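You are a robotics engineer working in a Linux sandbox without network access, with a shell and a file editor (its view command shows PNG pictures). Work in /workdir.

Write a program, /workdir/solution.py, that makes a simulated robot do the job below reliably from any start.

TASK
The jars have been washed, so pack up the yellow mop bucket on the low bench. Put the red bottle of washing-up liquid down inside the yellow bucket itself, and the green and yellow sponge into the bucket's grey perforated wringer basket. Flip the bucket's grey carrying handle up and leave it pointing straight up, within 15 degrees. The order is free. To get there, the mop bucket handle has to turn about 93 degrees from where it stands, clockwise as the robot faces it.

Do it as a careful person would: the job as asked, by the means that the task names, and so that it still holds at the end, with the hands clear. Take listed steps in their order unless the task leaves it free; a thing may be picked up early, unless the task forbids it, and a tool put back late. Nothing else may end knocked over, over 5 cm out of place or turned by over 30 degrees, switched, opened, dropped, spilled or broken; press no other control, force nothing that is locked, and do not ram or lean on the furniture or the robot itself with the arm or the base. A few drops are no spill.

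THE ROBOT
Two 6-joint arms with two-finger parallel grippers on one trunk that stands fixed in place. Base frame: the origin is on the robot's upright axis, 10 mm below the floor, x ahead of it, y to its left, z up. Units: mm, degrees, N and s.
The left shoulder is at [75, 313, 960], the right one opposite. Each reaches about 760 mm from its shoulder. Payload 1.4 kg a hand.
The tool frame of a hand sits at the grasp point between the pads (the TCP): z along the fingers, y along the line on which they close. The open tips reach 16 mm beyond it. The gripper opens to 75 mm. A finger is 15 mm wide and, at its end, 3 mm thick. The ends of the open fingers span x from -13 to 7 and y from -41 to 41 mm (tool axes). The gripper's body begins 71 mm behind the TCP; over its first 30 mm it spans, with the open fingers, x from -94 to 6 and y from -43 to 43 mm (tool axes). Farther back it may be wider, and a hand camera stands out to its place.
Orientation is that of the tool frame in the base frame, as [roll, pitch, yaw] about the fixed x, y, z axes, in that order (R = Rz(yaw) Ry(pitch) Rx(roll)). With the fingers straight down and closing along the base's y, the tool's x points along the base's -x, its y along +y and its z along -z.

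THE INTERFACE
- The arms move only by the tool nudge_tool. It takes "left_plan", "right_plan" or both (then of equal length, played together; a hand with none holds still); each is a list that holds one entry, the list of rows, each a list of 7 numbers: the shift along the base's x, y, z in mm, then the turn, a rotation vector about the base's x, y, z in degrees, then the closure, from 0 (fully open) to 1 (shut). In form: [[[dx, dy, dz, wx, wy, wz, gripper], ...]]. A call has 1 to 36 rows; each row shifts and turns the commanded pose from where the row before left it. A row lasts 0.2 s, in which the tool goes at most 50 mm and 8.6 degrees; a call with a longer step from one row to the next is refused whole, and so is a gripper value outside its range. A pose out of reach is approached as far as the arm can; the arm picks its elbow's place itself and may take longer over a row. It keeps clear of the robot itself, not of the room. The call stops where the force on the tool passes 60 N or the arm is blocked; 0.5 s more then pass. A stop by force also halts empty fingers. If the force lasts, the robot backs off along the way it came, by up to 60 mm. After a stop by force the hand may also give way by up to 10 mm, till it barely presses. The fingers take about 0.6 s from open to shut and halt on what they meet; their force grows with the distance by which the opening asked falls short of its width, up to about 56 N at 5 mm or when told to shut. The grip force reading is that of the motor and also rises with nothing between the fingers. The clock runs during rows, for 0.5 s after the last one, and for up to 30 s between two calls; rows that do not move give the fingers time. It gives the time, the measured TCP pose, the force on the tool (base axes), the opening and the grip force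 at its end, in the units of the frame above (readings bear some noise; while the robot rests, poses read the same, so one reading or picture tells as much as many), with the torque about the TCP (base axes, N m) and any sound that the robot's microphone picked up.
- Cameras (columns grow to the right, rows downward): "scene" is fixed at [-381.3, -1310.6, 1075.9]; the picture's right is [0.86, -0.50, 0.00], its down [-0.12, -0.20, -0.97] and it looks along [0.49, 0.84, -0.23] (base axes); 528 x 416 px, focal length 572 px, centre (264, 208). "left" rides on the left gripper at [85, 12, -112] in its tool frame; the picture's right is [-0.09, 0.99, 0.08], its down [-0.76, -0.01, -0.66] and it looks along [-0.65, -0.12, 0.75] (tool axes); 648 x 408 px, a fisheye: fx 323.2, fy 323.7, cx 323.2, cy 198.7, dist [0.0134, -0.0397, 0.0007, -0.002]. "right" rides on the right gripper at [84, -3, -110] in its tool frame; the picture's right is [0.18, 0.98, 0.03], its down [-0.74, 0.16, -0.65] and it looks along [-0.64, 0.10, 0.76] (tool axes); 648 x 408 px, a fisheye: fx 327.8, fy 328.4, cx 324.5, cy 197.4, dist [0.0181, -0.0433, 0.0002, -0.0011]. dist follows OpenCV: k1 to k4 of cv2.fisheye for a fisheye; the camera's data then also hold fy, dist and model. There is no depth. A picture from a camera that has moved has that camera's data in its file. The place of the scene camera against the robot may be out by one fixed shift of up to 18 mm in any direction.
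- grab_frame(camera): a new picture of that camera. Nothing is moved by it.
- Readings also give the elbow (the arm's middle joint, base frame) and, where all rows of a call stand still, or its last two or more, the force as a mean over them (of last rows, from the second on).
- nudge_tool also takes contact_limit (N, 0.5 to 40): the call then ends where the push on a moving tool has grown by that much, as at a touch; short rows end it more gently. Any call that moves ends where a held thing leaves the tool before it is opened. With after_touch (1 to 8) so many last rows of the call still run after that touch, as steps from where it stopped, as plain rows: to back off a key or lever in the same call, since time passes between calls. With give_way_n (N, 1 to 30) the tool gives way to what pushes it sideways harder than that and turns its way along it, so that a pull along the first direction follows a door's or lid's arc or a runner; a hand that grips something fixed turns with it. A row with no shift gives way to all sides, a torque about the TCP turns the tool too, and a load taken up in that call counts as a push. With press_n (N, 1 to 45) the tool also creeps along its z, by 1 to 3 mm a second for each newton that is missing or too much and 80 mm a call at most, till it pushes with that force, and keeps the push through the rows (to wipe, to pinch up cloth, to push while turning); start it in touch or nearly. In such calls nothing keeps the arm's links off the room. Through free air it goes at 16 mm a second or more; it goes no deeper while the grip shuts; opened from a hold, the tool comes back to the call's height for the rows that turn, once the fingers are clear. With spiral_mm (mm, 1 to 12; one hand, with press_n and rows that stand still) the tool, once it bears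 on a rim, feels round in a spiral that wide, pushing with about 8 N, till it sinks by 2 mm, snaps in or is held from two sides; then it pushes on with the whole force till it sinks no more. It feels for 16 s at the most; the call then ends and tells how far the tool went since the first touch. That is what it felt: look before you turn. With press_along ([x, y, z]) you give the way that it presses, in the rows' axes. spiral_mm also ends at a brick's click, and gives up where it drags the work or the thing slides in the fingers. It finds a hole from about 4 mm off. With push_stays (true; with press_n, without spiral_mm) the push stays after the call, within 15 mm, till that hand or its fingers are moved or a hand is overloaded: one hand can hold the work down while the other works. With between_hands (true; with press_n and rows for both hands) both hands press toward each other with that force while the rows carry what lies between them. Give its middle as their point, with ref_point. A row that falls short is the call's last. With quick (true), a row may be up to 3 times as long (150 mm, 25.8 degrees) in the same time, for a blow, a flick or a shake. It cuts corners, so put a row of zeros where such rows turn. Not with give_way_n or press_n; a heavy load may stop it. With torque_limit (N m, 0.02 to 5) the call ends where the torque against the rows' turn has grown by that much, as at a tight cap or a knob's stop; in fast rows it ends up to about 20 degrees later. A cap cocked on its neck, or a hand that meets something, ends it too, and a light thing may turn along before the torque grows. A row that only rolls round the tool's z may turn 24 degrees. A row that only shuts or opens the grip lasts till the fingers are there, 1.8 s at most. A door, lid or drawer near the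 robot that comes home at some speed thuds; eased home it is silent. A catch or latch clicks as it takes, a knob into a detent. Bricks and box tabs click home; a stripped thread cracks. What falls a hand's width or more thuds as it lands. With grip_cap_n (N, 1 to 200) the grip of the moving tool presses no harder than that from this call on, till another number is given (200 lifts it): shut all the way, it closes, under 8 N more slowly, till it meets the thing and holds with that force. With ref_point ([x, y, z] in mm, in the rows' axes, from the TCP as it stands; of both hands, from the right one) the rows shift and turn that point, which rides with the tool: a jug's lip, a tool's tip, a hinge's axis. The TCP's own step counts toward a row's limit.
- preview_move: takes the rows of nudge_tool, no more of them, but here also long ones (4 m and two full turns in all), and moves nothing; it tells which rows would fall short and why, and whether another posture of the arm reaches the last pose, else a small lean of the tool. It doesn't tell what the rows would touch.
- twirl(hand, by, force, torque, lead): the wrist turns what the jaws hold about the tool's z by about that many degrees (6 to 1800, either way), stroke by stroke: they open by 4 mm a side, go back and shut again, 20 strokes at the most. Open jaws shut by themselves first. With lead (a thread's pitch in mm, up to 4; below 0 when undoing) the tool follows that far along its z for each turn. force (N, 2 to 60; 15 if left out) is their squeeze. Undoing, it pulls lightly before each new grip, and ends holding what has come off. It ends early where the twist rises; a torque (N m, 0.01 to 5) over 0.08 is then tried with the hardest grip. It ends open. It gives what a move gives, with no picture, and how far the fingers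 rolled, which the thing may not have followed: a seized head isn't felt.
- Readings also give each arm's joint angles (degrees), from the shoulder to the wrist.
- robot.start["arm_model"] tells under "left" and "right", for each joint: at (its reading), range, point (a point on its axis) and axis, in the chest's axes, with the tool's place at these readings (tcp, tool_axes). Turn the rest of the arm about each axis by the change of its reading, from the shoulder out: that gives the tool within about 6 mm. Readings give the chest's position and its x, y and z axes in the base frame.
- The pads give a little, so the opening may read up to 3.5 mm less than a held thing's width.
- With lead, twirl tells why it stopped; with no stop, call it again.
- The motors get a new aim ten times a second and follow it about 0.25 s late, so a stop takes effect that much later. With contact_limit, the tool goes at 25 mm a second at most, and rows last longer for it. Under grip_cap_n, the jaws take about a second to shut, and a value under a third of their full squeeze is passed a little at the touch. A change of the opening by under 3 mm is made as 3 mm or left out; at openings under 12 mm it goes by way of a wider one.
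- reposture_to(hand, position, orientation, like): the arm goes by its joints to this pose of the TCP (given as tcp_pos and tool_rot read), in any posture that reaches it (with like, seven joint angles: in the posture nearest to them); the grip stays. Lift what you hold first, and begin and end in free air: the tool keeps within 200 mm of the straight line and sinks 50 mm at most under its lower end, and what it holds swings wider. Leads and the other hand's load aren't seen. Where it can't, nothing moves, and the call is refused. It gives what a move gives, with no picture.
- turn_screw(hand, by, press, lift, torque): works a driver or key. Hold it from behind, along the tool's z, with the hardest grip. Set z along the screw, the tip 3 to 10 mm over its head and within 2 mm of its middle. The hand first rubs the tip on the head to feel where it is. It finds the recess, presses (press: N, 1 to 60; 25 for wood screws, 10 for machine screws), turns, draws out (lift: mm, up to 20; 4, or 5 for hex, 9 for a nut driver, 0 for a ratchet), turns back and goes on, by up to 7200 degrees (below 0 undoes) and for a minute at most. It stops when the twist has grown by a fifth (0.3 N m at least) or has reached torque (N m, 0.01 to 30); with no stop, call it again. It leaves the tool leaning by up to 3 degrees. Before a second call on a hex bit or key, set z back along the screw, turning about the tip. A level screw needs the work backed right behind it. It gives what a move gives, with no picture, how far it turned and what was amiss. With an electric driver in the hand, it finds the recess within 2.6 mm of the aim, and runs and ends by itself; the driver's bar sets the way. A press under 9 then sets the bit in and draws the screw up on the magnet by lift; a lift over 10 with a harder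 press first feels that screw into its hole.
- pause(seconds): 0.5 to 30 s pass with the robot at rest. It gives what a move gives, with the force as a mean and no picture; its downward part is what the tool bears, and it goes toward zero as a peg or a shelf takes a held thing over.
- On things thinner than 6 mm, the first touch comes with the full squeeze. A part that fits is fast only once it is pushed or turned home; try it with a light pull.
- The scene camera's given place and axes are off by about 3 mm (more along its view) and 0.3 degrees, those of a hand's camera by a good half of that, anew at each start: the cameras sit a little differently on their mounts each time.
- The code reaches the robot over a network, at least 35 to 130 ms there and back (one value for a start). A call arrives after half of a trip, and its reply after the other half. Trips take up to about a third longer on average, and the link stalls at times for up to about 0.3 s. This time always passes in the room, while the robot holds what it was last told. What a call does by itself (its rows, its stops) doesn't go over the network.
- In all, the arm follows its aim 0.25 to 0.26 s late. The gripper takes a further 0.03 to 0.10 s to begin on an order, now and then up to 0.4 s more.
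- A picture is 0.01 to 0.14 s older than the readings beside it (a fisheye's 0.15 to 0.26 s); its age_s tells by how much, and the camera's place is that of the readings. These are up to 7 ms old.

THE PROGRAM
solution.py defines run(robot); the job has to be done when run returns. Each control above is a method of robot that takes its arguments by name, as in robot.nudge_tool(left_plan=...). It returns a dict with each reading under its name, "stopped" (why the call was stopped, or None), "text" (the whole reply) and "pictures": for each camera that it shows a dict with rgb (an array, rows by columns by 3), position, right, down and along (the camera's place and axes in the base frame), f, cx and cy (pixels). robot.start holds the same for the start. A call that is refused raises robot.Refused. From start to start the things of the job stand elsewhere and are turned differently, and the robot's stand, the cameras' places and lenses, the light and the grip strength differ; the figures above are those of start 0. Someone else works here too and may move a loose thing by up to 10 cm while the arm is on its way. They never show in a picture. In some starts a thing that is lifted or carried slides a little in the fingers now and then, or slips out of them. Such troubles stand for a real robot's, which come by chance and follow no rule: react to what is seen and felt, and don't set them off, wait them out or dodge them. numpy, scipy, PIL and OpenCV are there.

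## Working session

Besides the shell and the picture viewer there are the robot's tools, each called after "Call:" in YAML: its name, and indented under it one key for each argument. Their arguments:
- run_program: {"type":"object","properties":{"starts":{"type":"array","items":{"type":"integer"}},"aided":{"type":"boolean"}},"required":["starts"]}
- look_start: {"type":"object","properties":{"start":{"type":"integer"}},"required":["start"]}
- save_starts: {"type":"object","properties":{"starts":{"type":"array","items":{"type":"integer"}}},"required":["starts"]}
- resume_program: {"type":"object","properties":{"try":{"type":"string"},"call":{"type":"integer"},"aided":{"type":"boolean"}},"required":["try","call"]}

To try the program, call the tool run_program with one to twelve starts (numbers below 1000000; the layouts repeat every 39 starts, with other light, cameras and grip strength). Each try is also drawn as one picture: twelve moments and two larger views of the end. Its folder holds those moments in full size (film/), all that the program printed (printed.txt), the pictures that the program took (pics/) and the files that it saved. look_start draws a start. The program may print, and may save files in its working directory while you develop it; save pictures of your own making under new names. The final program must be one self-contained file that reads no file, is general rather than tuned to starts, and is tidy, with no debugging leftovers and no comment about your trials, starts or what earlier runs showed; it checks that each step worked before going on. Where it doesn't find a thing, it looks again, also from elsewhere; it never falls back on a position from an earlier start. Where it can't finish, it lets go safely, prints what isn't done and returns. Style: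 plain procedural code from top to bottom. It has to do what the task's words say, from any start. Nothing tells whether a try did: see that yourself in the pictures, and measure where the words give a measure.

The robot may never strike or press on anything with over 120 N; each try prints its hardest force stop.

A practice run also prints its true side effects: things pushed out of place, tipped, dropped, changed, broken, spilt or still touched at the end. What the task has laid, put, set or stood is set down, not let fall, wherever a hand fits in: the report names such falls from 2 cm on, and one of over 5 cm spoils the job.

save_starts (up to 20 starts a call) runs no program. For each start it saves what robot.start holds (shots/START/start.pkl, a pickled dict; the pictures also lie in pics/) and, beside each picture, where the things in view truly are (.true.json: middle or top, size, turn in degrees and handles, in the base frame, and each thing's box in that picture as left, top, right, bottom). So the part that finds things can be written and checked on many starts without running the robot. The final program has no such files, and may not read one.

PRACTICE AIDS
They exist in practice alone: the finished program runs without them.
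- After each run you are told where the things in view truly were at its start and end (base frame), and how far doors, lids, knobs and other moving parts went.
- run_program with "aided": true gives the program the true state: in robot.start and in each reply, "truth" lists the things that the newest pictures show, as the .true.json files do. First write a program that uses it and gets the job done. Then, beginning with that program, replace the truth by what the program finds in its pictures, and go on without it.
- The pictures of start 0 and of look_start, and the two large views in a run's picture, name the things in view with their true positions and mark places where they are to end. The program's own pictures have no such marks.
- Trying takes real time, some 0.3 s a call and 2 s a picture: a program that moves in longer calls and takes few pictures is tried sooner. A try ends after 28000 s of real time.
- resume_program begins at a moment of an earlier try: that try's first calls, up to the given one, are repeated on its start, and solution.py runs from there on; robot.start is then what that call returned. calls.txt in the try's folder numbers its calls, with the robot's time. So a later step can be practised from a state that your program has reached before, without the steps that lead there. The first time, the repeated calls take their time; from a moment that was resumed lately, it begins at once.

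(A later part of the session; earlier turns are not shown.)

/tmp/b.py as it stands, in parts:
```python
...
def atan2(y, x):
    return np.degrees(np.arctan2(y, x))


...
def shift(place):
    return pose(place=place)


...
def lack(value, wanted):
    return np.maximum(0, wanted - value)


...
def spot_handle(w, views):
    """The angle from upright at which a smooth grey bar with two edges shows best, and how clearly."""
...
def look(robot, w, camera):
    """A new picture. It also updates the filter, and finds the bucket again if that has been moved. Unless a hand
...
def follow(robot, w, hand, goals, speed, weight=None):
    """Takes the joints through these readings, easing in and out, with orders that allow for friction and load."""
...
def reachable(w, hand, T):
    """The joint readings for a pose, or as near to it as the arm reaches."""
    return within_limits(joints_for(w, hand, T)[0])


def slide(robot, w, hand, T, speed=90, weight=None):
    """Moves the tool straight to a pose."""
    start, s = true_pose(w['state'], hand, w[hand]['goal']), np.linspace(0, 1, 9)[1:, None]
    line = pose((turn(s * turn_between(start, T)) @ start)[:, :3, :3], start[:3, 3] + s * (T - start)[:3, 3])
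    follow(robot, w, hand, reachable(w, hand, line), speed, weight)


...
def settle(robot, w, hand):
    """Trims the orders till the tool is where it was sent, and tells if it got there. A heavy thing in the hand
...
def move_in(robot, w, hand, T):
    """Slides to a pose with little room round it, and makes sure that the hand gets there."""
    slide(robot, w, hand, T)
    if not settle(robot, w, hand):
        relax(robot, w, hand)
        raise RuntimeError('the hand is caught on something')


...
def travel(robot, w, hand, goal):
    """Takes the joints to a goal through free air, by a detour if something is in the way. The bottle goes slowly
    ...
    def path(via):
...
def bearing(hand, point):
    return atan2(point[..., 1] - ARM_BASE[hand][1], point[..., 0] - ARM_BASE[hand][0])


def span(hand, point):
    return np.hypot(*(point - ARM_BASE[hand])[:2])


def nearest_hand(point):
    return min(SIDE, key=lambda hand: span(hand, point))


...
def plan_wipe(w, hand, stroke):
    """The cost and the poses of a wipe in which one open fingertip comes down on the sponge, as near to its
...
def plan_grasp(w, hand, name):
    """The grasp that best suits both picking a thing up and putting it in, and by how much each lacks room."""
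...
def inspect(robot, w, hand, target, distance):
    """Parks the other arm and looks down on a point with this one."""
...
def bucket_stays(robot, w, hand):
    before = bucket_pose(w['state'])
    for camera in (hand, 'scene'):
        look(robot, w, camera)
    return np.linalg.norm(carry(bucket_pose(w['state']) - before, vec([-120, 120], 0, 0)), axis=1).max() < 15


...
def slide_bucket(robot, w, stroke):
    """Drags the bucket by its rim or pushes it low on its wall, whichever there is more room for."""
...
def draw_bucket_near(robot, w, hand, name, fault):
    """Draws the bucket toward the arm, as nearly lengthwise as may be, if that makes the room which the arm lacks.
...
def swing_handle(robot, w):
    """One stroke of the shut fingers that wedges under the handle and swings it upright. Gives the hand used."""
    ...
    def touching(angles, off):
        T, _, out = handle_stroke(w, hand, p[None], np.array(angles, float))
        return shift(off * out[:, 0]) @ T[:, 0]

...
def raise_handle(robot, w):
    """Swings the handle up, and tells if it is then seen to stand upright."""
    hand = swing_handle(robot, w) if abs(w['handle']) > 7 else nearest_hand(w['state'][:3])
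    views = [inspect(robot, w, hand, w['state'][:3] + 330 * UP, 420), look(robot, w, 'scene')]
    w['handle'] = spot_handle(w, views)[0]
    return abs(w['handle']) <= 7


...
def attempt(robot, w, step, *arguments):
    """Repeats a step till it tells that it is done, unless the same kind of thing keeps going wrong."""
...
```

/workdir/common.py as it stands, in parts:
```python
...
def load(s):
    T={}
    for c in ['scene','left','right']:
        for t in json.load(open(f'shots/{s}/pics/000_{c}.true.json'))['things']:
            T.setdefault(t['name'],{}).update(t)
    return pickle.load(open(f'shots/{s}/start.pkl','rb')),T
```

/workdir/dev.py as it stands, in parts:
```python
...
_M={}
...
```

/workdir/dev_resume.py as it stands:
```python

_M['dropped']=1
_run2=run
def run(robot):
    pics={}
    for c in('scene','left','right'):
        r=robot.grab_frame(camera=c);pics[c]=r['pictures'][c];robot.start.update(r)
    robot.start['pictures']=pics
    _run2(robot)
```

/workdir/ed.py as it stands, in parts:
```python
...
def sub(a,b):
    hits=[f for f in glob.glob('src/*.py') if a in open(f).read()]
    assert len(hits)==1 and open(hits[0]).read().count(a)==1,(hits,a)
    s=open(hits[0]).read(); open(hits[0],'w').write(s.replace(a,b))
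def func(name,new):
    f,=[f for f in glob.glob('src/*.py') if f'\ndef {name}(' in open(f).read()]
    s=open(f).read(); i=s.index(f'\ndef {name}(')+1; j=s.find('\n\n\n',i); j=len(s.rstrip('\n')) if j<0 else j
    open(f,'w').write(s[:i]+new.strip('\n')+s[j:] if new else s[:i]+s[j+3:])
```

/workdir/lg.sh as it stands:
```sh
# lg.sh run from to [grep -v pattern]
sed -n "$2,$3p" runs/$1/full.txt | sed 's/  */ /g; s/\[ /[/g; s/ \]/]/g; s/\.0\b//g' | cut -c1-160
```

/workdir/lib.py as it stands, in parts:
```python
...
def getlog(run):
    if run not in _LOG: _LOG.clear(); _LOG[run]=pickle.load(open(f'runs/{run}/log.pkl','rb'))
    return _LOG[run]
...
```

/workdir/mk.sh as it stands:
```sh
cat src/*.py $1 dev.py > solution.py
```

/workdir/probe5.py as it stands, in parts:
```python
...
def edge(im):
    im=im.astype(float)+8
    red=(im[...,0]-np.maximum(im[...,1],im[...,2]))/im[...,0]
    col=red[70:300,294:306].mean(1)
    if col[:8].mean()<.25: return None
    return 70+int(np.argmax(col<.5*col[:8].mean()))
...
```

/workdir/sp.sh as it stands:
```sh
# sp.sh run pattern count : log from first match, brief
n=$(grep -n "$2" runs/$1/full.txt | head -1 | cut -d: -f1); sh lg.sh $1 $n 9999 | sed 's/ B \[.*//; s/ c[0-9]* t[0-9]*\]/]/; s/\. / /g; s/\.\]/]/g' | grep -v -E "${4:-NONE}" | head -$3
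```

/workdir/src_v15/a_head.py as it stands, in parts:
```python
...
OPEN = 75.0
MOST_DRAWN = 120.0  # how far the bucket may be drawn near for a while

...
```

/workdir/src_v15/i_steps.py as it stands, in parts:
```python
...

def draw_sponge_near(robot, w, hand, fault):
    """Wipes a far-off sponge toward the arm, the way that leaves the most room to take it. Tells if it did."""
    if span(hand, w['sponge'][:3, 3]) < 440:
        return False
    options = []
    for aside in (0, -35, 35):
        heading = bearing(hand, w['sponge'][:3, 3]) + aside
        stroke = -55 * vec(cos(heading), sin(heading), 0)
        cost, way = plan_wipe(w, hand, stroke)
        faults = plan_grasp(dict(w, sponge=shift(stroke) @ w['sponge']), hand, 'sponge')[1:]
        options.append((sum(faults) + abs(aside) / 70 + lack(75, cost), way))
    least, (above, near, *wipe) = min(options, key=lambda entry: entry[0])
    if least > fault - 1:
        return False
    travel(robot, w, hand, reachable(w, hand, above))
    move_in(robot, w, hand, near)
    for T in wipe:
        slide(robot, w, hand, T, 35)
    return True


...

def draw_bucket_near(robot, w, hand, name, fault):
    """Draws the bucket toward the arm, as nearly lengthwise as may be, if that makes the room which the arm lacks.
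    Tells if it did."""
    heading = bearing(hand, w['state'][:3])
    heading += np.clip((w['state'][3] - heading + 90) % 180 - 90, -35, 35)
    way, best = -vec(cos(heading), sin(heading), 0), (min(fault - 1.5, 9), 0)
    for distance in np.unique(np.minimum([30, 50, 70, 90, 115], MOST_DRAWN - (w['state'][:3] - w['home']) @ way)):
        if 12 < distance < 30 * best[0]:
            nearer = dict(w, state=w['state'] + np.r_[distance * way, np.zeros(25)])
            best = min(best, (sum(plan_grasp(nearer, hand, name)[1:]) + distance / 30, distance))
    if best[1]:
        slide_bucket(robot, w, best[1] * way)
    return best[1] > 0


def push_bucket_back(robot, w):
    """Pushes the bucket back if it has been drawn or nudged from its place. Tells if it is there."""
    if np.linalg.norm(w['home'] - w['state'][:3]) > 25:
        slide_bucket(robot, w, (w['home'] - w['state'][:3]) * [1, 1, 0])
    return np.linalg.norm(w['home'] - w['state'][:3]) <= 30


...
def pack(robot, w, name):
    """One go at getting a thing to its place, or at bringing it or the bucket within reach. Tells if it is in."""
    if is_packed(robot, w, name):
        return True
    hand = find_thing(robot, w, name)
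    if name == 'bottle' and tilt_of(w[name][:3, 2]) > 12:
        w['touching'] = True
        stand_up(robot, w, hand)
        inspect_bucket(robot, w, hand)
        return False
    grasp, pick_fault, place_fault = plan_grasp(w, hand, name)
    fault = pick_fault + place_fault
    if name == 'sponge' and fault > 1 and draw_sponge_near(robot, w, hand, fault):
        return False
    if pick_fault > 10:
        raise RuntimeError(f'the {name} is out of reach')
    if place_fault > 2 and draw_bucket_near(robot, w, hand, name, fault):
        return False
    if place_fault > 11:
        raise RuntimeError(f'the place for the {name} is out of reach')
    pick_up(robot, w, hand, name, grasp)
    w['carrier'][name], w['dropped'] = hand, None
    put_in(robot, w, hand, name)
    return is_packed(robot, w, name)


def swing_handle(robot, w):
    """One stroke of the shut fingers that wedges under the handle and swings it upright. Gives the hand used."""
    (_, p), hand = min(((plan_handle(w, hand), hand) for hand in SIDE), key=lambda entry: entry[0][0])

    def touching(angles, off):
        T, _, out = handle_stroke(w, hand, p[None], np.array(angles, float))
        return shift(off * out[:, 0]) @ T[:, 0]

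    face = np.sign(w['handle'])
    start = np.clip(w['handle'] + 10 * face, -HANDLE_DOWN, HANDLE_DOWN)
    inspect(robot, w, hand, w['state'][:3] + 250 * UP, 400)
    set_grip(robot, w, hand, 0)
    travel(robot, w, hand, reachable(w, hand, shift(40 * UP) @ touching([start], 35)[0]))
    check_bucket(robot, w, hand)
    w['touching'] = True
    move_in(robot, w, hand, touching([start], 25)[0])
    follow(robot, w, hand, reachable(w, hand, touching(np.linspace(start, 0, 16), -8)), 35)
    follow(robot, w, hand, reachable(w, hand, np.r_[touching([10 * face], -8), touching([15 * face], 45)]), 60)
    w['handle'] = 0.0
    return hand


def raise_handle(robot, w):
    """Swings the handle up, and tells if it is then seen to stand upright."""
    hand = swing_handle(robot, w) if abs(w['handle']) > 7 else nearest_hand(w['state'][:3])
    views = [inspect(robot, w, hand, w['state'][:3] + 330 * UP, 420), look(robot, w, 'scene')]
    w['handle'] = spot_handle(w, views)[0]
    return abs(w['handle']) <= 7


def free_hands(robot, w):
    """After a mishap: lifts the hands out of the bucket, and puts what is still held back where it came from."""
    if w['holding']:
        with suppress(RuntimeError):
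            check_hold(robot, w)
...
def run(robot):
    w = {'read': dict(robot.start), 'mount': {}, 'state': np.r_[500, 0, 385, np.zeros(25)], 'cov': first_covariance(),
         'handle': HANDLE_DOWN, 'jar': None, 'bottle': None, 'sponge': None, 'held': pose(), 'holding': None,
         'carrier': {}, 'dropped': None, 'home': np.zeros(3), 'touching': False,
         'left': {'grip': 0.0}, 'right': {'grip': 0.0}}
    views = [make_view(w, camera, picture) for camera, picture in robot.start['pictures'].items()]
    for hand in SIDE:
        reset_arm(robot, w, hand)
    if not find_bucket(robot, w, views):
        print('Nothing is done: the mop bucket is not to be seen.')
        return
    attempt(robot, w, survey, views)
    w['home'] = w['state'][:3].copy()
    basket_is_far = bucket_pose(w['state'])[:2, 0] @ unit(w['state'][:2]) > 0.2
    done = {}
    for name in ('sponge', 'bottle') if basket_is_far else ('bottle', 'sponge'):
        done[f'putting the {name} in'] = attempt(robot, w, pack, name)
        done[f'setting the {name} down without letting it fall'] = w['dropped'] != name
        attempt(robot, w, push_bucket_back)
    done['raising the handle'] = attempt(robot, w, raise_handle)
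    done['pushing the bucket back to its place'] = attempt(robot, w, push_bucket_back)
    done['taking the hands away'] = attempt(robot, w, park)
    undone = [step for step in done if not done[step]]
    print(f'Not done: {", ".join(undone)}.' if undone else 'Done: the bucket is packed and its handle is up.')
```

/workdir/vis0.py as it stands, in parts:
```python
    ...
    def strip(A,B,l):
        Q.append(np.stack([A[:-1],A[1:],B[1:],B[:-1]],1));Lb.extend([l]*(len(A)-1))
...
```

```bash
cd /workdir && cat ed.py; grep -n "def track_bucket" -A42 src/c_bucket.py | cut -d- -f2- | cut -c1-125
python - <<'E'
from ed import *
func('draw_bucket_near','''def shift_bucket(robot, w, hand, name, fault):
    """Draws the bucket toward the arm, as nearly lengthwise as may be, or eases it away, if that makes the room
    which the arm lacks. Tells if it did."""
    heading = bearing(hand, w['state'][:3])
    heading += np.clip((w['state'][3] - heading + 90) % 180 - 90, -35, 35)
    way, best = -vec(cos(heading), sin(heading), 0), (min(fault - 1.5, 9), 0)
    limits = np.subtract(DRAWN_RANGE, (w['state'][:3] - w['home']) @ way)
    for distance in np.unique(np.clip([-45, -25, 30, 50, 70, 90, 115], *limits)):
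        if 12 < abs(distance) < 30 * best[0]:
            shifted = dict(w, state=w['state'] + np.r_[distance * way, np.zeros(25)])
            best = min(best, (sum(plan_grasp(shifted, hand, name)[1:]) + abs(distance) / 30, distance))
    if best[1]:
        slide_bucket(robot, w, best[1] * way)
    return best[1] != 0
''')
sub("MOST_DRAWN = 120.0  # how far the bucket may be drawn near for a while","DRAWN_RANGE = (-25.0, 120.0)  # how far the bucket may be pushed away or drawn near for a while")
sub('''    if pick_fault > 10:
        raise RuntimeError(f'the {name} is out of reach')
    if place_fault > 2 and draw_bucket_near(robot, w, hand, name, fault):
        return False
    if place_fault > 11:
        raise RuntimeError(f'the place for the {name} is out of reach')
''','''    if (pick_fault > 10 or place_fault > 2) and shift_bucket(robot, w, hand, name, fault):
        return False
    if pick_fault > 10 or place_fault > 11:
        push_bucket_back(robot, w)
        raise RuntimeError(f'the {name} or its place is out of reach')
''')
func('push_bucket_back','''def off_home(w):
    return np.linalg.norm(w['home'] - w['state'][:3])


def push_bucket_back(robot, w):
    """Pushes the bucket back if it has been drawn or nudged from its place. Tells if it is there."""
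    if off_home(w) > 25:
        slide_bucket(robot, w, (w['home'] - w['state'][:3]) * [1, 1, 0])
    return off_home(w) <= 30
''')
sub('''    follow(robot, w, hand, reachable(w, hand, touching(np.linspace(start, 0, 16), -8)), 35)
''','''    follow(robot, w, hand, reachable(w, hand, touching(np.linspace(start, end, 16), -8)), 35)
    if bucket_stays(robot, w, hand):  # it gives way a little, and so does the arm
        slide(robot, w, hand, touching([end], -8)[0], 35)
        settle(robot, w, hand)
''')
sub('''    start = np.clip(w['handle'] + 10 * face, -HANDLE_DOWN, HANDLE_DOWN)
''','''    start = np.clip(w['handle'] + 10 * face, -HANDLE_DOWN, HANDLE_DOWN)
    end = w['overswing'] if abs(w['handle']) > 60 else 0
''')
func('raise_handle','''def raise_handle(robot, w):
    """Swings the handle up, and tells if it is then seen to stand upright. If it has fallen to one side, the next
    stroke ends farther to the other."""
    swung = abs(w['handle']) > 7
    hand = swing_handle(robot, w) if swung else nearest_hand(w['state'][:3])
    views = [inspect(robot, w, hand, w['state'][:3] + 330 * UP, 420), look(robot, w, 'scene')]
    w['handle'] = spot_handle(w, views)[0]
    if abs(w['handle']) > 60:
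        w['handle'] = np.copysign(HANDLE_DOWN, w['handle'])
        w['overswing'] = np.clip(w['overswing'] - 8 * swung * np.sign(w['handle']), -16, 16)
    return abs(w['handle']) <= 7
''')
sub('''    done['raising the handle'] = attempt(robot, w, raise_handle)
    done['pushing the bucket back to its place'] = attempt(robot, w, push_bucket_back)
''','''    done['raising the handle'] = attempt(robot, w, raise_handle)
    for _ in range(2):
        if off_home(w) > 36:  # a push can bring the handle down again
            attempt(robot, w, push_bucket_back)
            done['raising the handle'] = attempt(robot, w, raise_handle)
    done['pushing the bucket back to its place'] = off_home(w) < 45
''')
sub('''         'carrier': {}, 'dropped': None, 'home': np.zeros(3), 'touching': False,
''','''         'carrier': {}, 'dropped': None, 'home': np.zeros(3), 'touching': False, 'overswing': 0.0,
''')
E
grep -n "MOST_DRAWN\|draw_bucket_near" src/*.py dev*.py
cat > dev_home.py <<'E'

_pack0=pack
def pack(robot,w,name):
    if 'homed' not in _M: _M['homed']=1; w['home'][:2]=[553,76]; print('home set',w['state'][:4])
    return _pack0(robot,w,name)
E
cat src/*.py dev_home.py dev.py dev_resume.py > solution.py; grep -n "_M\[.dropped\|_M.get(.dropped" dev*.py | head -4
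```

```text
import glob
def sub(a,b):
    hits=[f for f in glob.glob('src/*.py') if a in open(f).read()]
    assert len(hits)==1 and open(hits[0]).read().count(a)==1,(hits,a)
    s=open(hits[0]).read(); open(hits[0],'w').write(s.replace(a,b))
def func(name,new):
    f,=[f for f in glob.glob('src/*.py') if f'\ndef {name}(' in open(f).read()]
    s=open(f).read(); i=s.index(f'\ndef {name}(')+1; j=s.find('\n\n\n',i); j=len(s.rstrip('\n')) if j<0 else j
    open(f,'w').write(s[:i]+new.strip('\n')+s[j:] if new else s[:i]+s[j+3:])
157:def track_bucket(w, view):
    """Updates the filter from a view. Gives True, False if the view contradicts it, None if it shows too little."""
    drift = np.zeros(len(w['state']))
    drift[SLOT['bucket']], drift[SLOT[view['camera']]] = (0.7, 0.7, 0, 0.15), DRIFT[view['camera']]
    tight, loose = (fit_bucket(view, w['state'], w['cov'] + np.diag(slack * drift) ** 2, w['handle'], reaches)
                    for slack, reaches in ((1, REACHES[3:]), (5, REACHES)))
    fit = loose if loose['hits'] > 1.15 * tight['hits'] + 3 else tight
    view['share'] = fit['share']
    if fit['hits'] >= 25 and fit['share'] > 0.5 and fit['surprise'] < max(30, 0.6 * fit['hits'] * fit['share']):
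        w['state'], w['cov'] = fit['state'], fit['cov']
        return True
    return None if tight['expected'] < 45 else False
dev_basket.py:4:    if name=='bottle' and not _M.get('dropped'):
dev_basket.py:5:        _M['dropped']=1;a=(w["state"][0]*977)%360
dev_drop.py:4:    if name==DROP and not _M.get('dropped'):
dev_drop.py:5:        _M['dropped']=1;a=240+(w['state'][0]*977)%110
```

```bash
cd /workdir && python - <<'E'
from ed import *
sub('''    follow(robot, w, hand, reachable(w, hand, touching(np.linspace(start, end, 16), -8)), 35)
    if bucket_stays(robot, w, hand):  # it gives way a little, and so does the arm
        slide(robot, w, hand, touching([end], -8)[0], 35)
        settle(robot, w, hand)
    follow(robot, w, hand, reachable(w, hand, np.r_[touching([10 * face], -8), touching([15 * face], 45)]), 60)
    w['handle'] = 0.0
''','''    way = np.r_[touching([*np.linspace(start, end, 16), 10 * face], -8), touching([15 * face], 45)]
    follow(robot, w, hand, reachable(w, hand, way[:-2]), 35)
    w['handle'] = face
    bucket_stays(robot, w, hand)
    way = shift(np.clip((touching([end], -8)[0] - way[-3])[:3, 3], -20, 20)) @ way
    slide(robot, w, hand, way[-3], 35)
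    settle(robot, w, hand)
    follow(robot, w, hand, reachable(w, hand, way[-2:]), 60)
''')
sub('''    """One stroke of the shut fingers that wedges under the handle and swings it upright. Gives the hand used."""''',
'''    """One stroke of the shut fingers that wedges under the handle and swings it upright. At its end it makes up
    for what the bucket and the arm have given way. Gives the hand used."""''')
E
cat src/*.py dev_home.py dev.py dev_resume.py > solution.py; grep -n "w\['handle'\]" src/*.py | cut -c1-140
```

```text
src/c_bucket.py:145:                better = fit_bucket(view, fit['state'], fit['cov'], w['handle'], REACHES)
src/c_bucket.py:161:    tight, loose = (fit_bucket(view, w['state'], w['cov'] + np.diag(slack * drift) ** 2, w['handle'], reaches)
src/e_room.py:79:    on_handle = carry(inv(handle_frame(w['handle'] if angle is None else angle)), local)
src/f_things.py:26:    return draw_bucket(view, inv(camera_pose(w['state'], view)) @ bucket_pose(w['state']), w['handle'])
src/h_plan.py:230:    frames, face = bucket_pose(w['state']) @ handle_frame(angles), np.sign(w['handle'])
src/h_plan.py:246:    angles = w['handle'] * np.array([1, 1, 0.8, 0.55, 0.3, 0])
src/i_steps.py:41:        w['handle'] = angle
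src/i_steps.py:412:    face = np.sign(w['handle'])
src/i_steps.py:413:    start = np.clip(w['handle'] + 10 * face, -HANDLE_DOWN, HANDLE_DOWN)
src/i_steps.py:414:    end = w['overswing'] if abs(w['handle']) > 60 else 0
src/i_steps.py:423:    w['handle'] = face
src/i_steps.py:435:    swung = abs(w['handle']) > 7
src/i_steps.py:438:    w['handle'] = spot_handle(w, views)[0]
src/i_steps.py:439:    if abs(w['handle']) > 60:
src/i_steps.py:440:        w['handle'] = np.copysign(HANDLE_DOWN, w['handle'])
src/i_steps.py:441:        w['overswing'] = np.clip(w['overswing'] - 8 * swung * np.sign(w['handle']), -16, 16)
src/i_steps.py:442:    return abs(w['handle']) <= 7
```

Call:
resume_program:
  try: "106_start7951"
  call: 42
  aided: true

```text
start 7951: the program ran to its end; ended at 651 s after 213 calls; force stops 0; side effects: none; picture: runs/109_start7951/film.png
truly, at the start (base frame, mm): washing-up liquid middle [365.0, 397.0, 502.0], turned -98.0 degrees; mop bucket top [530.0, -11.0, 394.0], turned 74.0 degrees; sponge middle [472.0, -170.0, 406.0]; mop bucket top [571.0, 138.0, 547.0], turned 74.0 degrees; mop bucket handle middle [643.0, 50.0, 631.0], turned to 93.0 degrees (shut 93.0, open -93.0); jar lid middle [499.0, -450.0, 807.0], turned -83.0 degrees
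truly, at the end (base frame, mm): washing-up liquid middle [494.0, 3.0, 506.0], turned 103.0 degrees; sponge middle [566.0, 164.0, 563.0]; mop bucket top [567.0, 158.0, 547.0], turned 78.0 degrees; mop bucket handle middle [557.0, 93.0, 729.0], turned to 2.5 degrees (shut 93.0, open -93.0); jar lid middle [499.0, -450.0, 807.0], turned -83.0 degrees
truly, parts that move: mop bucket handle turns from 93 (shut) to -93 (open) degrees: 93 at the start, 2.5 to 93 on the way, 2.5 at the end
Mishap: the sponge or its place is out of reach
Done: the bucket is packed and its handle is up.
```

```bash
cd /workdir; sh sp.sh 109_start7951 "jar" 300 "mv (put|pick|take|set|leave|drag|push|rise)|slid|settle|fl (l|p)|grip|refit" | cut -c1-120 | head -70; grep -E "drawn|home set" runs/109_start7951/full.txt | cut -c1-150
```

```text
[4] jar [512 -466 394] [499, -450, 807]
[6] spot bottle left [-13.9 -3.6 6.7] dyaw -5 tilt 0/0 -0.01
[7] jar [480 -442 392.6] [499, -450, 807]
[9] spot sponge right [-9.4 -4.4 5.6] dyaw 0 tilt 0/16 0.17
handle [83 6]
home set [528.2 10.4 392.6 77.1]
[11] spot sponge right [-3.3 -0.1 5.3] dyaw 2 tilt 0/16 0.65
[11] plan sponge right [17.7 0.2] q [12 111 84 -61 80 -24] held [-7 3 12]
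[11] plan sponge right [2 13.9] q [15 106 74 -31 82 -21] held [9 -1 -1]
[11] plan sponge right [5.2 9.4] q [15 110 80 -54 83 -23] held [6 0 0]
[11] plan sponge right [29.6 0.1] q [14 110 82 -57 81 -24] held [-1 2 6]
[11] plan sponge right [23.3 5.2] q [19 116 37 18 94 -21] held [8 -0 3]
[11] plan sponge right [21 10] q [18 116 36 16 88 -18] held [23 -4 -0]
[11] push left [drag] 1 [2 -0 0 16]
[11] push right [drag] 44 [62 -0 1 45]
[11] push left [-183 25 120] 130 [1.3 38 91.5 0.6 0.2]
[11] push right [-183 25 120] 24 [-21 57 47 10.8 0.2]
[12] push left [drag] 1 [2 -0 0 16]
[15] fl relax l lag [-1.2 -3.8 0] w 38.7 56.9
[15] fl relax l lag [-0.7 0.3 1] w 38.7 55.8
drawn [24.8 65.4 0] [-9 -8.3 0.7] 78
Mishap: the sponge or its place is out of reach
[20] spot sponge right [-4.5 1.3 6.2] dyaw 1 tilt 0/16 0.68
[20] plan sponge right [0 10.7] q [15 106 67 -20 81 -20] held [15 -2 -3]
[20] plan sponge right [0 6.3] q [18 115 37 14 86 -20] held [28 -4 -2]
[20] plan sponge right [0 10.1] q [17 113 43 10 86 -19] held [20 -3 -1]
[20] plan sponge right [4.3 11.4] q [15 109 80 -49 83 -22] held [4 0 2]
[20] plan sponge right [11.5 2.7] q [14 111 83 -60 81 -23] held [-2 2 7]
[20] plan sponge right [19.8 0] q [12 113 85 -65 78 -24] held [-11 4 17]
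[20] plan sponge right [26.8 0] q [14 111 82 -59 81 -23] held [0 1 5]
[20] plan sponge right [22 5.7] q [19 116 37 18 92 -21] held [10 -1 3]
[20] push left [drag] 0 [2 -0 0 13]
[20] push right [drag] 48 [66 -0 -0 45]
[20] push left [-185 17 120] 45 [31.3 50 5.2 7 0.2]
[20] push right [-185 17 120] 13 [-12.1 60.6 60.9 23.2 0.2]
[21] push left [drag] 1 [2 -0 0 14]
[24] fl relax l lag [1 -3.1 0.5] w 39 49.6
[24] fl relax l lag [0.2 -0.3 0.5] w 39 49.9
drawn [10.8 33.9 0] [-3.7 19.4 0.5] 79
[29] spot sponge right [-3.6 2.1 6.1] dyaw 1 tilt 0/16 0.65
[29] plan sponge right [0 10.2] q [17 114 41 11 85 -19] held [24 -4 -2]
[29] plan sponge right [0 13.9] q [15 106 69 -22 81 -20] held [9 -1 -0]
[29] plan sponge right [4.3 10.5] q [16 106 77 -36 84 -23] held [0 1 4]
[29] plan sponge right [9.4 5.3] q [14 109 82 -53 82 -25] held [-1 2 6]
[29] plan sponge right [16.3 0] q [12 112 84 -63 79 -24] held [-8 4 13]
[29] plan sponge right [25 0] q [14 111 81 -57 82 -23] held [1 1 4]
[32] place 6 [-13.9 -24 12 6.5 53.8 -5.4 -0 -0] r lag [-1.3 -0.6 -0.6] w 51.4 4 W 0 [-5 -1.8 9.6] dyaw 4 tilt 0/16
[40] fl relax r lag [0.3 0.4 0.3] w 51.4 4.3
[41] fl relax r lag [-1.8 2.4 -0.2] w 74.4 0
[44] packed sponge True [70.6 -3.8 170] 16
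[47] spot bottle left [-4.4 2.3 5.7] dyaw -0 tilt 0/0 -0.79
[47] plan bottle left [0 0] q [15 62 135 -44 78 -23] held [35 0 74]
[51] place 0 [-100.2 32 -76.4 0 -0.1 0] l lag [-0.7 -1.2 0.7] w 30.2 58.4 W 4.5 [-6.2 6.3 2.6] dyaw 7 tilt 1/1
[63] fl relax l lag [-0.4 1 -1.4] w 30.2 58
[63] fl relax l lag [2.4 0.7 0.2] w 30.2 58.3
[64] fl relax l lag [1.5 1.5 -0.7] w 44.2 0
[66] packed bottle True [-103.5 34.4 114.7] 0
[68] plan_handle left 74.5 [62 -45 55 27 -2 -24 -19]
[68] plan_handle right 10.6 [-61 35 38 21 3 -0 1]
[71] mv swing_handle r lag [-0.5 -1.7 1.6] w 0 44.2
[71] fl swing_handle r lag [2.3 -2.7 -1.4] w 0 44.7
[73] mv swing_handle r lag [1.3 -1.8 0.6] w 0 44.4
[73] fl swing_handle r lag [-2.2 -0.3 -2.4] w 0 44.5
handle [2 20]
Done: the bucket is packed and its handle is up.
home set [528.2  10.4 392.6  77.1]
drawn [24.8 65.4  0. ] [-9.  -8.3  0.7] 78 B [-3.   2.7  3.3] [547.0, 65.0] 93.0
drawn [10.8 33.9  0. ] [-3.7 19.4  0.5] 79 B [-3.7  2.4  3.1] [553.0, 93.0] 93.0
```

```bash
cd /workdir && export OMP_NUM_THREADS=1 OPENBLAS_NUM_THREADS=1 && cat src/*.py > /tmp/sol_mod.py && cat > t120.py <<'E'
import sys,pickle; sys.path.insert(0,'/tmp')
from sol_mod import *
np.set_printoptions(precision=1,suppress=True,linewidth=200)
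run,i=sys.argv[1],int(sys.argv[2])
L=pickle.load(open(f'runs/{run}/log.pkl','rb'))
w=dict(L[i]['w'],read=L[i]['read']); hand='right'
heading = bearing(hand, w['state'][:3]); heading += np.clip((w['state'][3] - heading + 90) % 180 - 90, -35, 35)
way=-vec(cos(heading), sin(heading), 0)
print(w['state'][:4],w['sponge'][:3,3],span(hand,w['sponge'][:3,3]),atan2(w['sponge'][1,0],w['sponge'][0,0]))
for aside in (None,0,-35,35):
    h=bearing(hand,w['sponge'][:3,3])+(aside or 0); st=-55*vec(cos(h),sin(h),0)*(aside is not None)
    out=[]
    for d in (0,50,70,90):
        out.append(np.round(plan_grasp(dict(w,sponge=shift(st)@w['sponge'],state=w['state']+np.r_[d*way,np.zeros(25)]),hand,'sponge')[1:],1))
    print(aside,aside is not None and round(plan_wipe(w,hand,st)[0]),*out)
E
(python t120.py 107_start7951 12 > o1.txt &  python t120.py 109_start7951 21 > o2.txt; wait); cat o1.txt o2.txt; grep -h "sponge middle\|^wipe\| wipe " runs/*/full.txt 2>/dev/null | awk '{print $NF}' | sort -n | uniq | tr '\n' ' ' | cut -c1-300
```

```text
[554.   76.  391.4  73.8] [ 468.6 -171.9  410.4] 428.2626050872378 42.75136897314278
None False [ 0.  16.4] [0.7 2.7] [3.9 0. ] [16.6  0. ]
0 1 [ 0. 11.] [ 0.  11.3] [0. 0.] [0. 0.]
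-35 1 [ 0.  13.9] [0.  9.2] [0. 0.] [0. 0.]
35 1 [0.  3.1] [ 2.4 10.1] [6.  9.1] [14.7  4. ]
[543.5  67.9 393.2  77.5] [ 461.5 -192.7  412.2] 415.5963058071509 47.44612236094373
None False [ 0.  10.7] [11.5  2.7] [19.8  0. ] [26.8  0. ]
0 1 [0.  8.1] [ 0.9 11.5] [1.7 8.8] [6.4 1.7]
-35 1 [ 0. 11.] [0.  3.5] [0. 0.] [0. 0.]
35 4 [12.9  6.7] [22.   9.3] [26.5 22. ] [31.2  9.7]
444 445 448 451 457 464 467 468 469 470 471 472 475 482 486 488 489 490 494 497 498 506 510 519 520 522 523 524 527 544 553 565 
```

View /workdir/runs/106_start7951/pics/019_right.png

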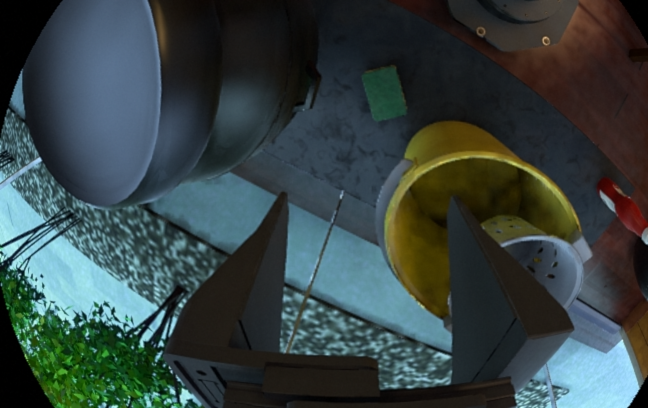

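```bash
cd /workdir && python - <<'E'
from ed import *
func('draw_sponge_near','''def faults_after(w, hand, name, bucket_stroke, stroke=(0, 0, 0)):
    """By how much taking a thing and putting it in would lack room, were the bucket and the thing moved first."""
    later = {**w, 'state': w['state'] + np.r_[bucket_stroke, np.zeros(25)], name: shift(stroke) @ w[name]}
    return plan_grasp(later, hand, name)[1:]


def draw_sponge_near(robot, w, hand, fault, bucket_stroke=(0, 0, 0)):
    """Wipes the sponge toward the arm, the way that leaves the most room to take it, unless that would bring it
    near the bench's edge. Tells if it did."""
    middle = w['sponge'][:3, 3]
    if span(hand, middle) < (400 if middle[0] > w['home'][0] - 100 else 440):
        return False
    options = []
    for aside in (0, -35, 35):
        heading = bearing(hand, middle) + aside
        stroke = -55 * vec(cos(heading), sin(heading), 0)
        cost, way = plan_wipe(w, hand, stroke)
        faults = faults_after(w, hand, 'sponge', bucket_stroke, stroke)
        options.append((sum(faults) + abs(aside) / 70 + lack(75, cost), way))
    least, (above, near, *wipe) = min(options, key=lambda entry: entry[0])
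    if least > fault - 1:
        return False
    travel(robot, w, hand, reachable(w, hand, above))
    move_in(robot, w, hand, near)
    for T in wipe:
        slide(robot, w, hand, T, 35)
    return True
''')
func('shift_bucket','''def make_room(robot, w, hand, name, fault):
    """Draws the bucket toward the arm, as nearly lengthwise as may be, or eases it away, if that makes the room
    which the arm lacks. A sponge that it would crowd is wiped aside first. Tells if anything was moved."""
    heading = bearing(hand, w['state'][:3])
    heading += np.clip((w['state'][3] - heading + 90) % 180 - 90, -35, 35)
    way, best = -vec(cos(heading), sin(heading), 0), (min(fault - 1.5, 9), 0)
    limits = np.subtract(DRAWN_RANGE, (w['state'][:3] - w['home']) @ way)
    for distance in sorted(set(np.clip([-45, -25, 30, 50, 70, 90, 115], *limits)), key=abs):
        if 12 < abs(distance) < 30 * best[0]:
            best = min(best, (sum(faults_after(w, hand, name, distance * way)) + abs(distance) / 30, distance))
    if name == 'sponge':
        overrun = (best[1] + 20 if best[1] > 0 else limits[1] - 35) * way
        crowded = faults_after(w, hand, name, overrun)
        if crowded[0] > 3 and draw_sponge_near(robot, w, hand, sum(crowded), overrun):
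            return True
    if best[1]:
        slide_bucket(robot, w, best[1] * way)
    return best[1] != 0
''')
sub("and shift_bucket(robot","and make_room(robot")
E
sh mk.sh; awk 'length>120' src/*.py; python -c "
for s in (7990,7991,8029,8030): print(s%39)"
```

```text
34
35
34
35
```

Call:
run_program:
  starts: [7951,7952,7990,7991]
  aided: true

```text
start 7951: the program ran to its end; ended at 364 s after 157 calls; force stops 0; side effects: sponge was let fall 3 cm into its place; picture: runs/110_start7951/film.png
truly, at the start (base frame, mm): washing-up liquid middle [365.0, 397.0, 502.0], turned -98.0 degrees; mop bucket top [530.0, -11.0, 394.0], turned 74.0 degrees; sponge middle [472.0, -170.0, 406.0]; mop bucket top [571.0, 138.0, 547.0], turned 74.0 degrees; mop bucket handle middle [643.0, 50.0, 631.0], turned to 93.0 degrees (shut 93.0, open -93.0); jar lid middle [499.0, -450.0, 807.0], turned -83.0 degrees
truly, at the end (base frame, mm): washing-up liquid middle [526.0, -30.0, 506.0], turned -136.0 degrees; mop bucket top [530.0, -11.0, 394.0], turned 73.0 degrees; sponge middle [574.0, 142.0, 563.0]; mop bucket top [576.0, 137.0, 547.0], turned 73.0 degrees; mop bucket handle middle [560.0, 74.0, 729.0], turned to 2.0 degrees (shut 93.0, open -93.0); jar lid middle [499.0, -450.0, 807.0], turned -83.0 degrees
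truly, parts that move: mop bucket handle turns from 93 (shut) to -93 (open) degrees: 93 at the start, 2 to 93 on the way, 2 at the end
Done: the bucket is packed and its handle is up.

start 7952: the program ran to its end; ended at 328 s after 162 calls; force stops 0; side effects: sponge was let fall 3 cm into its place; picture: runs/110_start7952/film.png
truly, at the start (base frame, mm): washing-up liquid middle [478.0, 335.0, 499.0], turned -55.0 degrees; sponge middle [447.0, -293.0, 403.0]; mop bucket top [556.0, 137.0, 544.0], turned 89.0 degrees; mop bucket handle middle [648.0, 71.0, 628.0], turned to 93.0 degrees (shut 93.0, open -93.0)
truly, at the end (base frame, mm): washing-up liquid middle [535.0, -24.0, 503.0], turned -34.0 degrees; sponge middle [556.0, 147.0, 560.0]; mop bucket top [553.0, 143.0, 544.0], turned 87.0 degrees; mop bucket handle middle [559.0, 78.0, 725.0], turned to 5.5 degrees (shut 93.0, open -93.0); jar lid middle [587.0, -606.0, 804.0], turned -131.0 degrees
truly, parts that move: mop bucket handle turns from 93 (shut) to -93 (open) degrees: 93 at the start, 5.5 to 93 on the way, 5.5 at the end
Done: the bucket is packed and its handle is up.

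start 7990: the program ran to its end; ended at 466 s after 205 calls; force stops 0; side effects: none; picture: runs/110_start7990/film.png
truly, at the start (base frame, mm): washing-up liquid middle [365.0, 397.0, 502.0], turned -98.0 degrees; mop bucket top [530.0, -11.0, 394.0], turned 74.0 degrees; sponge middle [472.0, -170.0, 406.0]; mop bucket top [571.0, 138.0, 547.0], turned 74.0 degrees; mop bucket handle middle [643.0, 51.0, 631.0], turned to 93.0 degrees (shut 93.0, open -93.0)
truly, at the end (base frame, mm): washing-up liquid middle [499.0, -13.0, 506.0], turned 113.0 degrees; sponge middle [565.0, 138.0, 563.0]; mop bucket top [556.0, 142.0, 547.0], turned 79.0 degrees; mop bucket handle middle [550.0, 77.0, 729.0], turned to 4.3 degrees (shut 93.0, open -93.0); jar lid middle [499.0, -450.0, 807.0], turned -83.0 degrees
truly, parts that move: mop bucket handle turns from 93 (shut) to -93 (open) degrees: 93 at the start, 4.3 to 93 on the way, 4.3 at the end
Done: the bucket is packed and its handle is up.

start 7991: the program ran to its end; ended at 336 s after 163 calls; force stops 0; side effects: none; picture: runs/110_start7991/film.png
truly, at the start (base frame, mm): washing-up liquid middle [478.0, 335.0, 499.0], turned -55.0 degrees; mop bucket top [554.0, -18.0, 391.0], turned 89.0 degrees; sponge middle [447.0, -293.0, 403.0]; mop bucket top [556.0, 137.0, 544.0], turned 89.0 degrees; mop bucket handle middle [648.0, 71.0, 628.0], turned to 93.0 degrees (shut 93.0, open -93.0)
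truly, at the end (base frame, mm): washing-up liquid middle [535.0, -26.0, 503.0], turned -63.0 degrees; sponge middle [556.0, 139.0, 560.0]; mop bucket top [553.0, 137.0, 544.0], turned 89.0 degrees; mop bucket handle middle [556.0, 72.0, 726.0], turned to 1.9 degrees (shut 93.0, open -93.0); jar lid middle [587.0, -606.0, 804.0], turned -131.0 degrees
truly, parts that move: mop bucket handle turns from 93 (shut) to -93 (open) degrees: 93 at the start, 1.9 to 93 on the way, 1.9 at the end
Mishap: stopped in row 8 (left hand): the held thing left the tool; the commanded pose is 
Done: the bucket is packed and its handle is up.
```

```bash
cd /workdir; for s in 7951 7990; do sh sp.sh 110_start$s "plan sponge" 300 "mv |slid|settle|fl |grip|refit|push|spot|bottle" | cut -c1-48 | tr '\n' '|' | sed 's/plan sponge right//g; s/ q \[[^|]*|/|/g'; echo; echo; done; sh sp.sh 110_start7952 "plan_handle" 12;  sh sp.sh 110_start7991 "plan bottle" 26 "refit"
```

```text
[11]  [0 16]|[11] wipe right 1 [22 32 -28 0 1] 432|[11]  [0 11.1]|[11] wipe right 1 [-18 38 14 0 -1] 432|[11]  [0 10.5]|[11] wipe right 1 [15 43 -20 0 1] 432|[11]  [0 3.4]|[14]  [0 3.4]|[14]  [0 5.8]|[14]  [0 8]|[14]  [0 9.8]|[14]  [0.9 10.3]|[14]  [5.1 9.1]|[17] place 3.6 [-16.9 -21 6.3 5.5 51.8 -3.8 0 -0|[29] packed sponge True [68.7 -0.7 171.8] 16|[36] place 0 [-106 7 35.8 0 -0 0] l lag [0.6 0.5|[54] plan_handle left 104.8 [62 -17 49 -6 -6 -18|[54] plan_handle right 13.3 [-62 33 30 24 -0 -1 |handle [3 19]|Done: the bucket is packed and its handle is up.|

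[11]  [0 10.8]|[11] wipe right 1 [-17 38 11 0 -0] 432|[11]  [0 6.5]|[11] wipe right 0 [2 11 -1 0 -1] 432|[11]  [0 13.7]|[11] wipe right 1 [19 35 -26 0 0] 432|[11]  [0 6.2]|[14]  [0 10.1]|[14]  [0 6.4]|[14]  [0 7.4]|[14]  [0 6.5]|[14]  [0 1.4]|[14]  [0 0]|[14]  [0 0]|drawn [-21.4 -66.6 -0] [-42.6 -53.6 -1.1] 81|[23]  [0 0]|[26] place 0 [6.3 -14.7 0.5 -1 22.8 -25.5 -0.2 0|[38] packed sponge True [64 -7.8 170.4] 16|drawn [44.3 54.1 0] [-13.3 2.8 -0.5] 79|[52] place 0 [-98.6 30.5 -75.1 0 -0.1 -0] l lag |[68] plan_handle left 38.1 [62 -51 69 -1 -14 -14|[68] plan_handle right 12.8 [-60 36 37 19 -2 1 1|handle [5 16]|Done: the bucket is packed and its handle is up.|

[49] plan_handle left 14.7 [62 -54 73 14 -6 -7 -1]
[49] plan_handle right 8.6 [-58 45 73 -5 1 1 -0]
[52] mv swing_handle r lag [-0.1 -0.2 -0.1] w 0 40.2
[52] fl swing_handle r lag [3.5 -3.1 1.4] w 0 40.4
[55] mv swing_handle r lag [4.3 -4.2 1.8] w 0 40.1
[55] fl swing_handle r lag [-0.9 -0 -2.1] w 0 40.1
handle [8 19]
[59] plan_handle left 5.5 [14 -47 35 -38 0 1 -8]
[59] plan_handle right 1.6 [-19 38 42 55 5 5 5]
[62] mv swing_handle r lag [-0.9 0.8 -1.9] w 0 43.4
[62] fl swing_handle r lag [-3 2.1 -2.5] w 0 43.7
[64] mv swing_handle r lag [-2.1 2.3 0.3] w 0 44.1
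[11] plan bottle left [0 0] q [4 69 111 -31 89 5] held [44 0 75]
[12] mv pick_up l lag [2.1 0.9 -0.3] w 75 0.1
[13] mv pick_up l lag [-0.4 0.7 -1] w 75 0.1
[13] mv take_hold l lag [0.1 1.3 -1.4] w 75 0.1
[14] grip take_hold l lag [1.1 1.6 -1.9] w 30.2 56.4 S 17 16
Mishap: stopped in row 8 (left hand): the held thing left the tool; the commanded pose is now the measured one
[17] spot bottle left [2.2 0.9 2.2] dyaw -0 tilt 0/0 -0.38
[17] plan bottle left [0 0] q [5 67 114 -32 90 6] held [42 -0 77]
[18] mv pick_up l lag [2.7 0.3 2.1] w 75 0.1
[19] mv pick_up l lag [-5.2 -1 -1.1] w 75 0.1
[19] mv take_hold l lag [0.1 0.2 -0.5] w 75 0.2
[20] grip take_hold l lag [-0 0.8 -0.5] w 29.8 57 S 17 16
[20] mv pick_up l lag [13.3 1.8 10.2] w 29.8 56.7 [5.8 -0.7 3.6] dyaw -0 tilt 3/2
[21] slid 0 l lag [-1.4 0.4 -0.2] w 29.8 56.5
[21] place 0.1 [-101.3 12.6 33.5 0.5 -0 0] l lag [-1.4 0.4 -0.2] w 29.8 56.5 W 5.2 [5.1 0.5 1.7] dyaw -1 tilt 0/1
[25] slid 6 l lag [0.2 -0.3 -2] w 29.8 56.7
[25] mv put_in l lag [-0.1 -1.6 3.1] w 29.8 56.4 [9.2 -3.7 4.8] dyaw 2 tilt 0/1
[28] slid -1 l lag [-1.3 0.6 -2.9] w 29.8 55.8
[28] mv put_in l lag [-0.7 -1 1.8] w 29.8 56.1 [7.4 -3.4 2.3] dyaw 1 tilt 0/1
[31] slid 0 l lag [-0.7 -1 1.8] w 29.8 56.1
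[31] mv put_in l lag [-0.2 0.3 0.7] w 29.8 56.7 [7.1 -4.9 3.1] dyaw 2 tilt 0/1
[33] mv set_down l lag [4.5 -1.6 8.4] w 29.8 56.8 [8 -2.9 6.1] dyaw 2 tilt 1/0
[33] fl relax l lag [-2 1 -0.9] w 29.8 56.7
[33] fl relax l lag [-1.5 0.3 -0.1] w 29.8 56.4
[34] grip set_down l lag [-1.4 0.6 -0.1] w 43.9 0.1 S 17 16
[34] fl relax l lag [-1.1 -0.7 -0.9] w 43.9 0
```

```bash
cd /workdir && cat src/*.py > solution.py && rm -rf src_v16 && cp -r src src_v16 && awk 'length>120' solution.py; python - <<'E'
import ast,re
s=open('solution.py').read(); t=ast.parse(s)
names=[n.name for n in t.body if isinstance(n,ast.FunctionDef)]+[x.id for n in t.body if isinstance(n,ast.Assign) for tg in n.targets for x in ast.walk(tg) if isinstance(x,ast.Name)]
print('unused',[n for n in names if len(re.findall(r'\b'+n+r'\b',s))<2], len(s.splitlines()))
print([l.strip() for l in s.splitlines() if 'print(' in l])
E
```

```text
unused ['run'] 1785
["print(f'Mishap: {mishap}')", "print('Nothing is done: the mop bucket is not to be seen.')", 'print(f\'Not done: {", ".join(undone)}.\' if undone else \'Done: the bucket is packed and its handle is up.\')']
```

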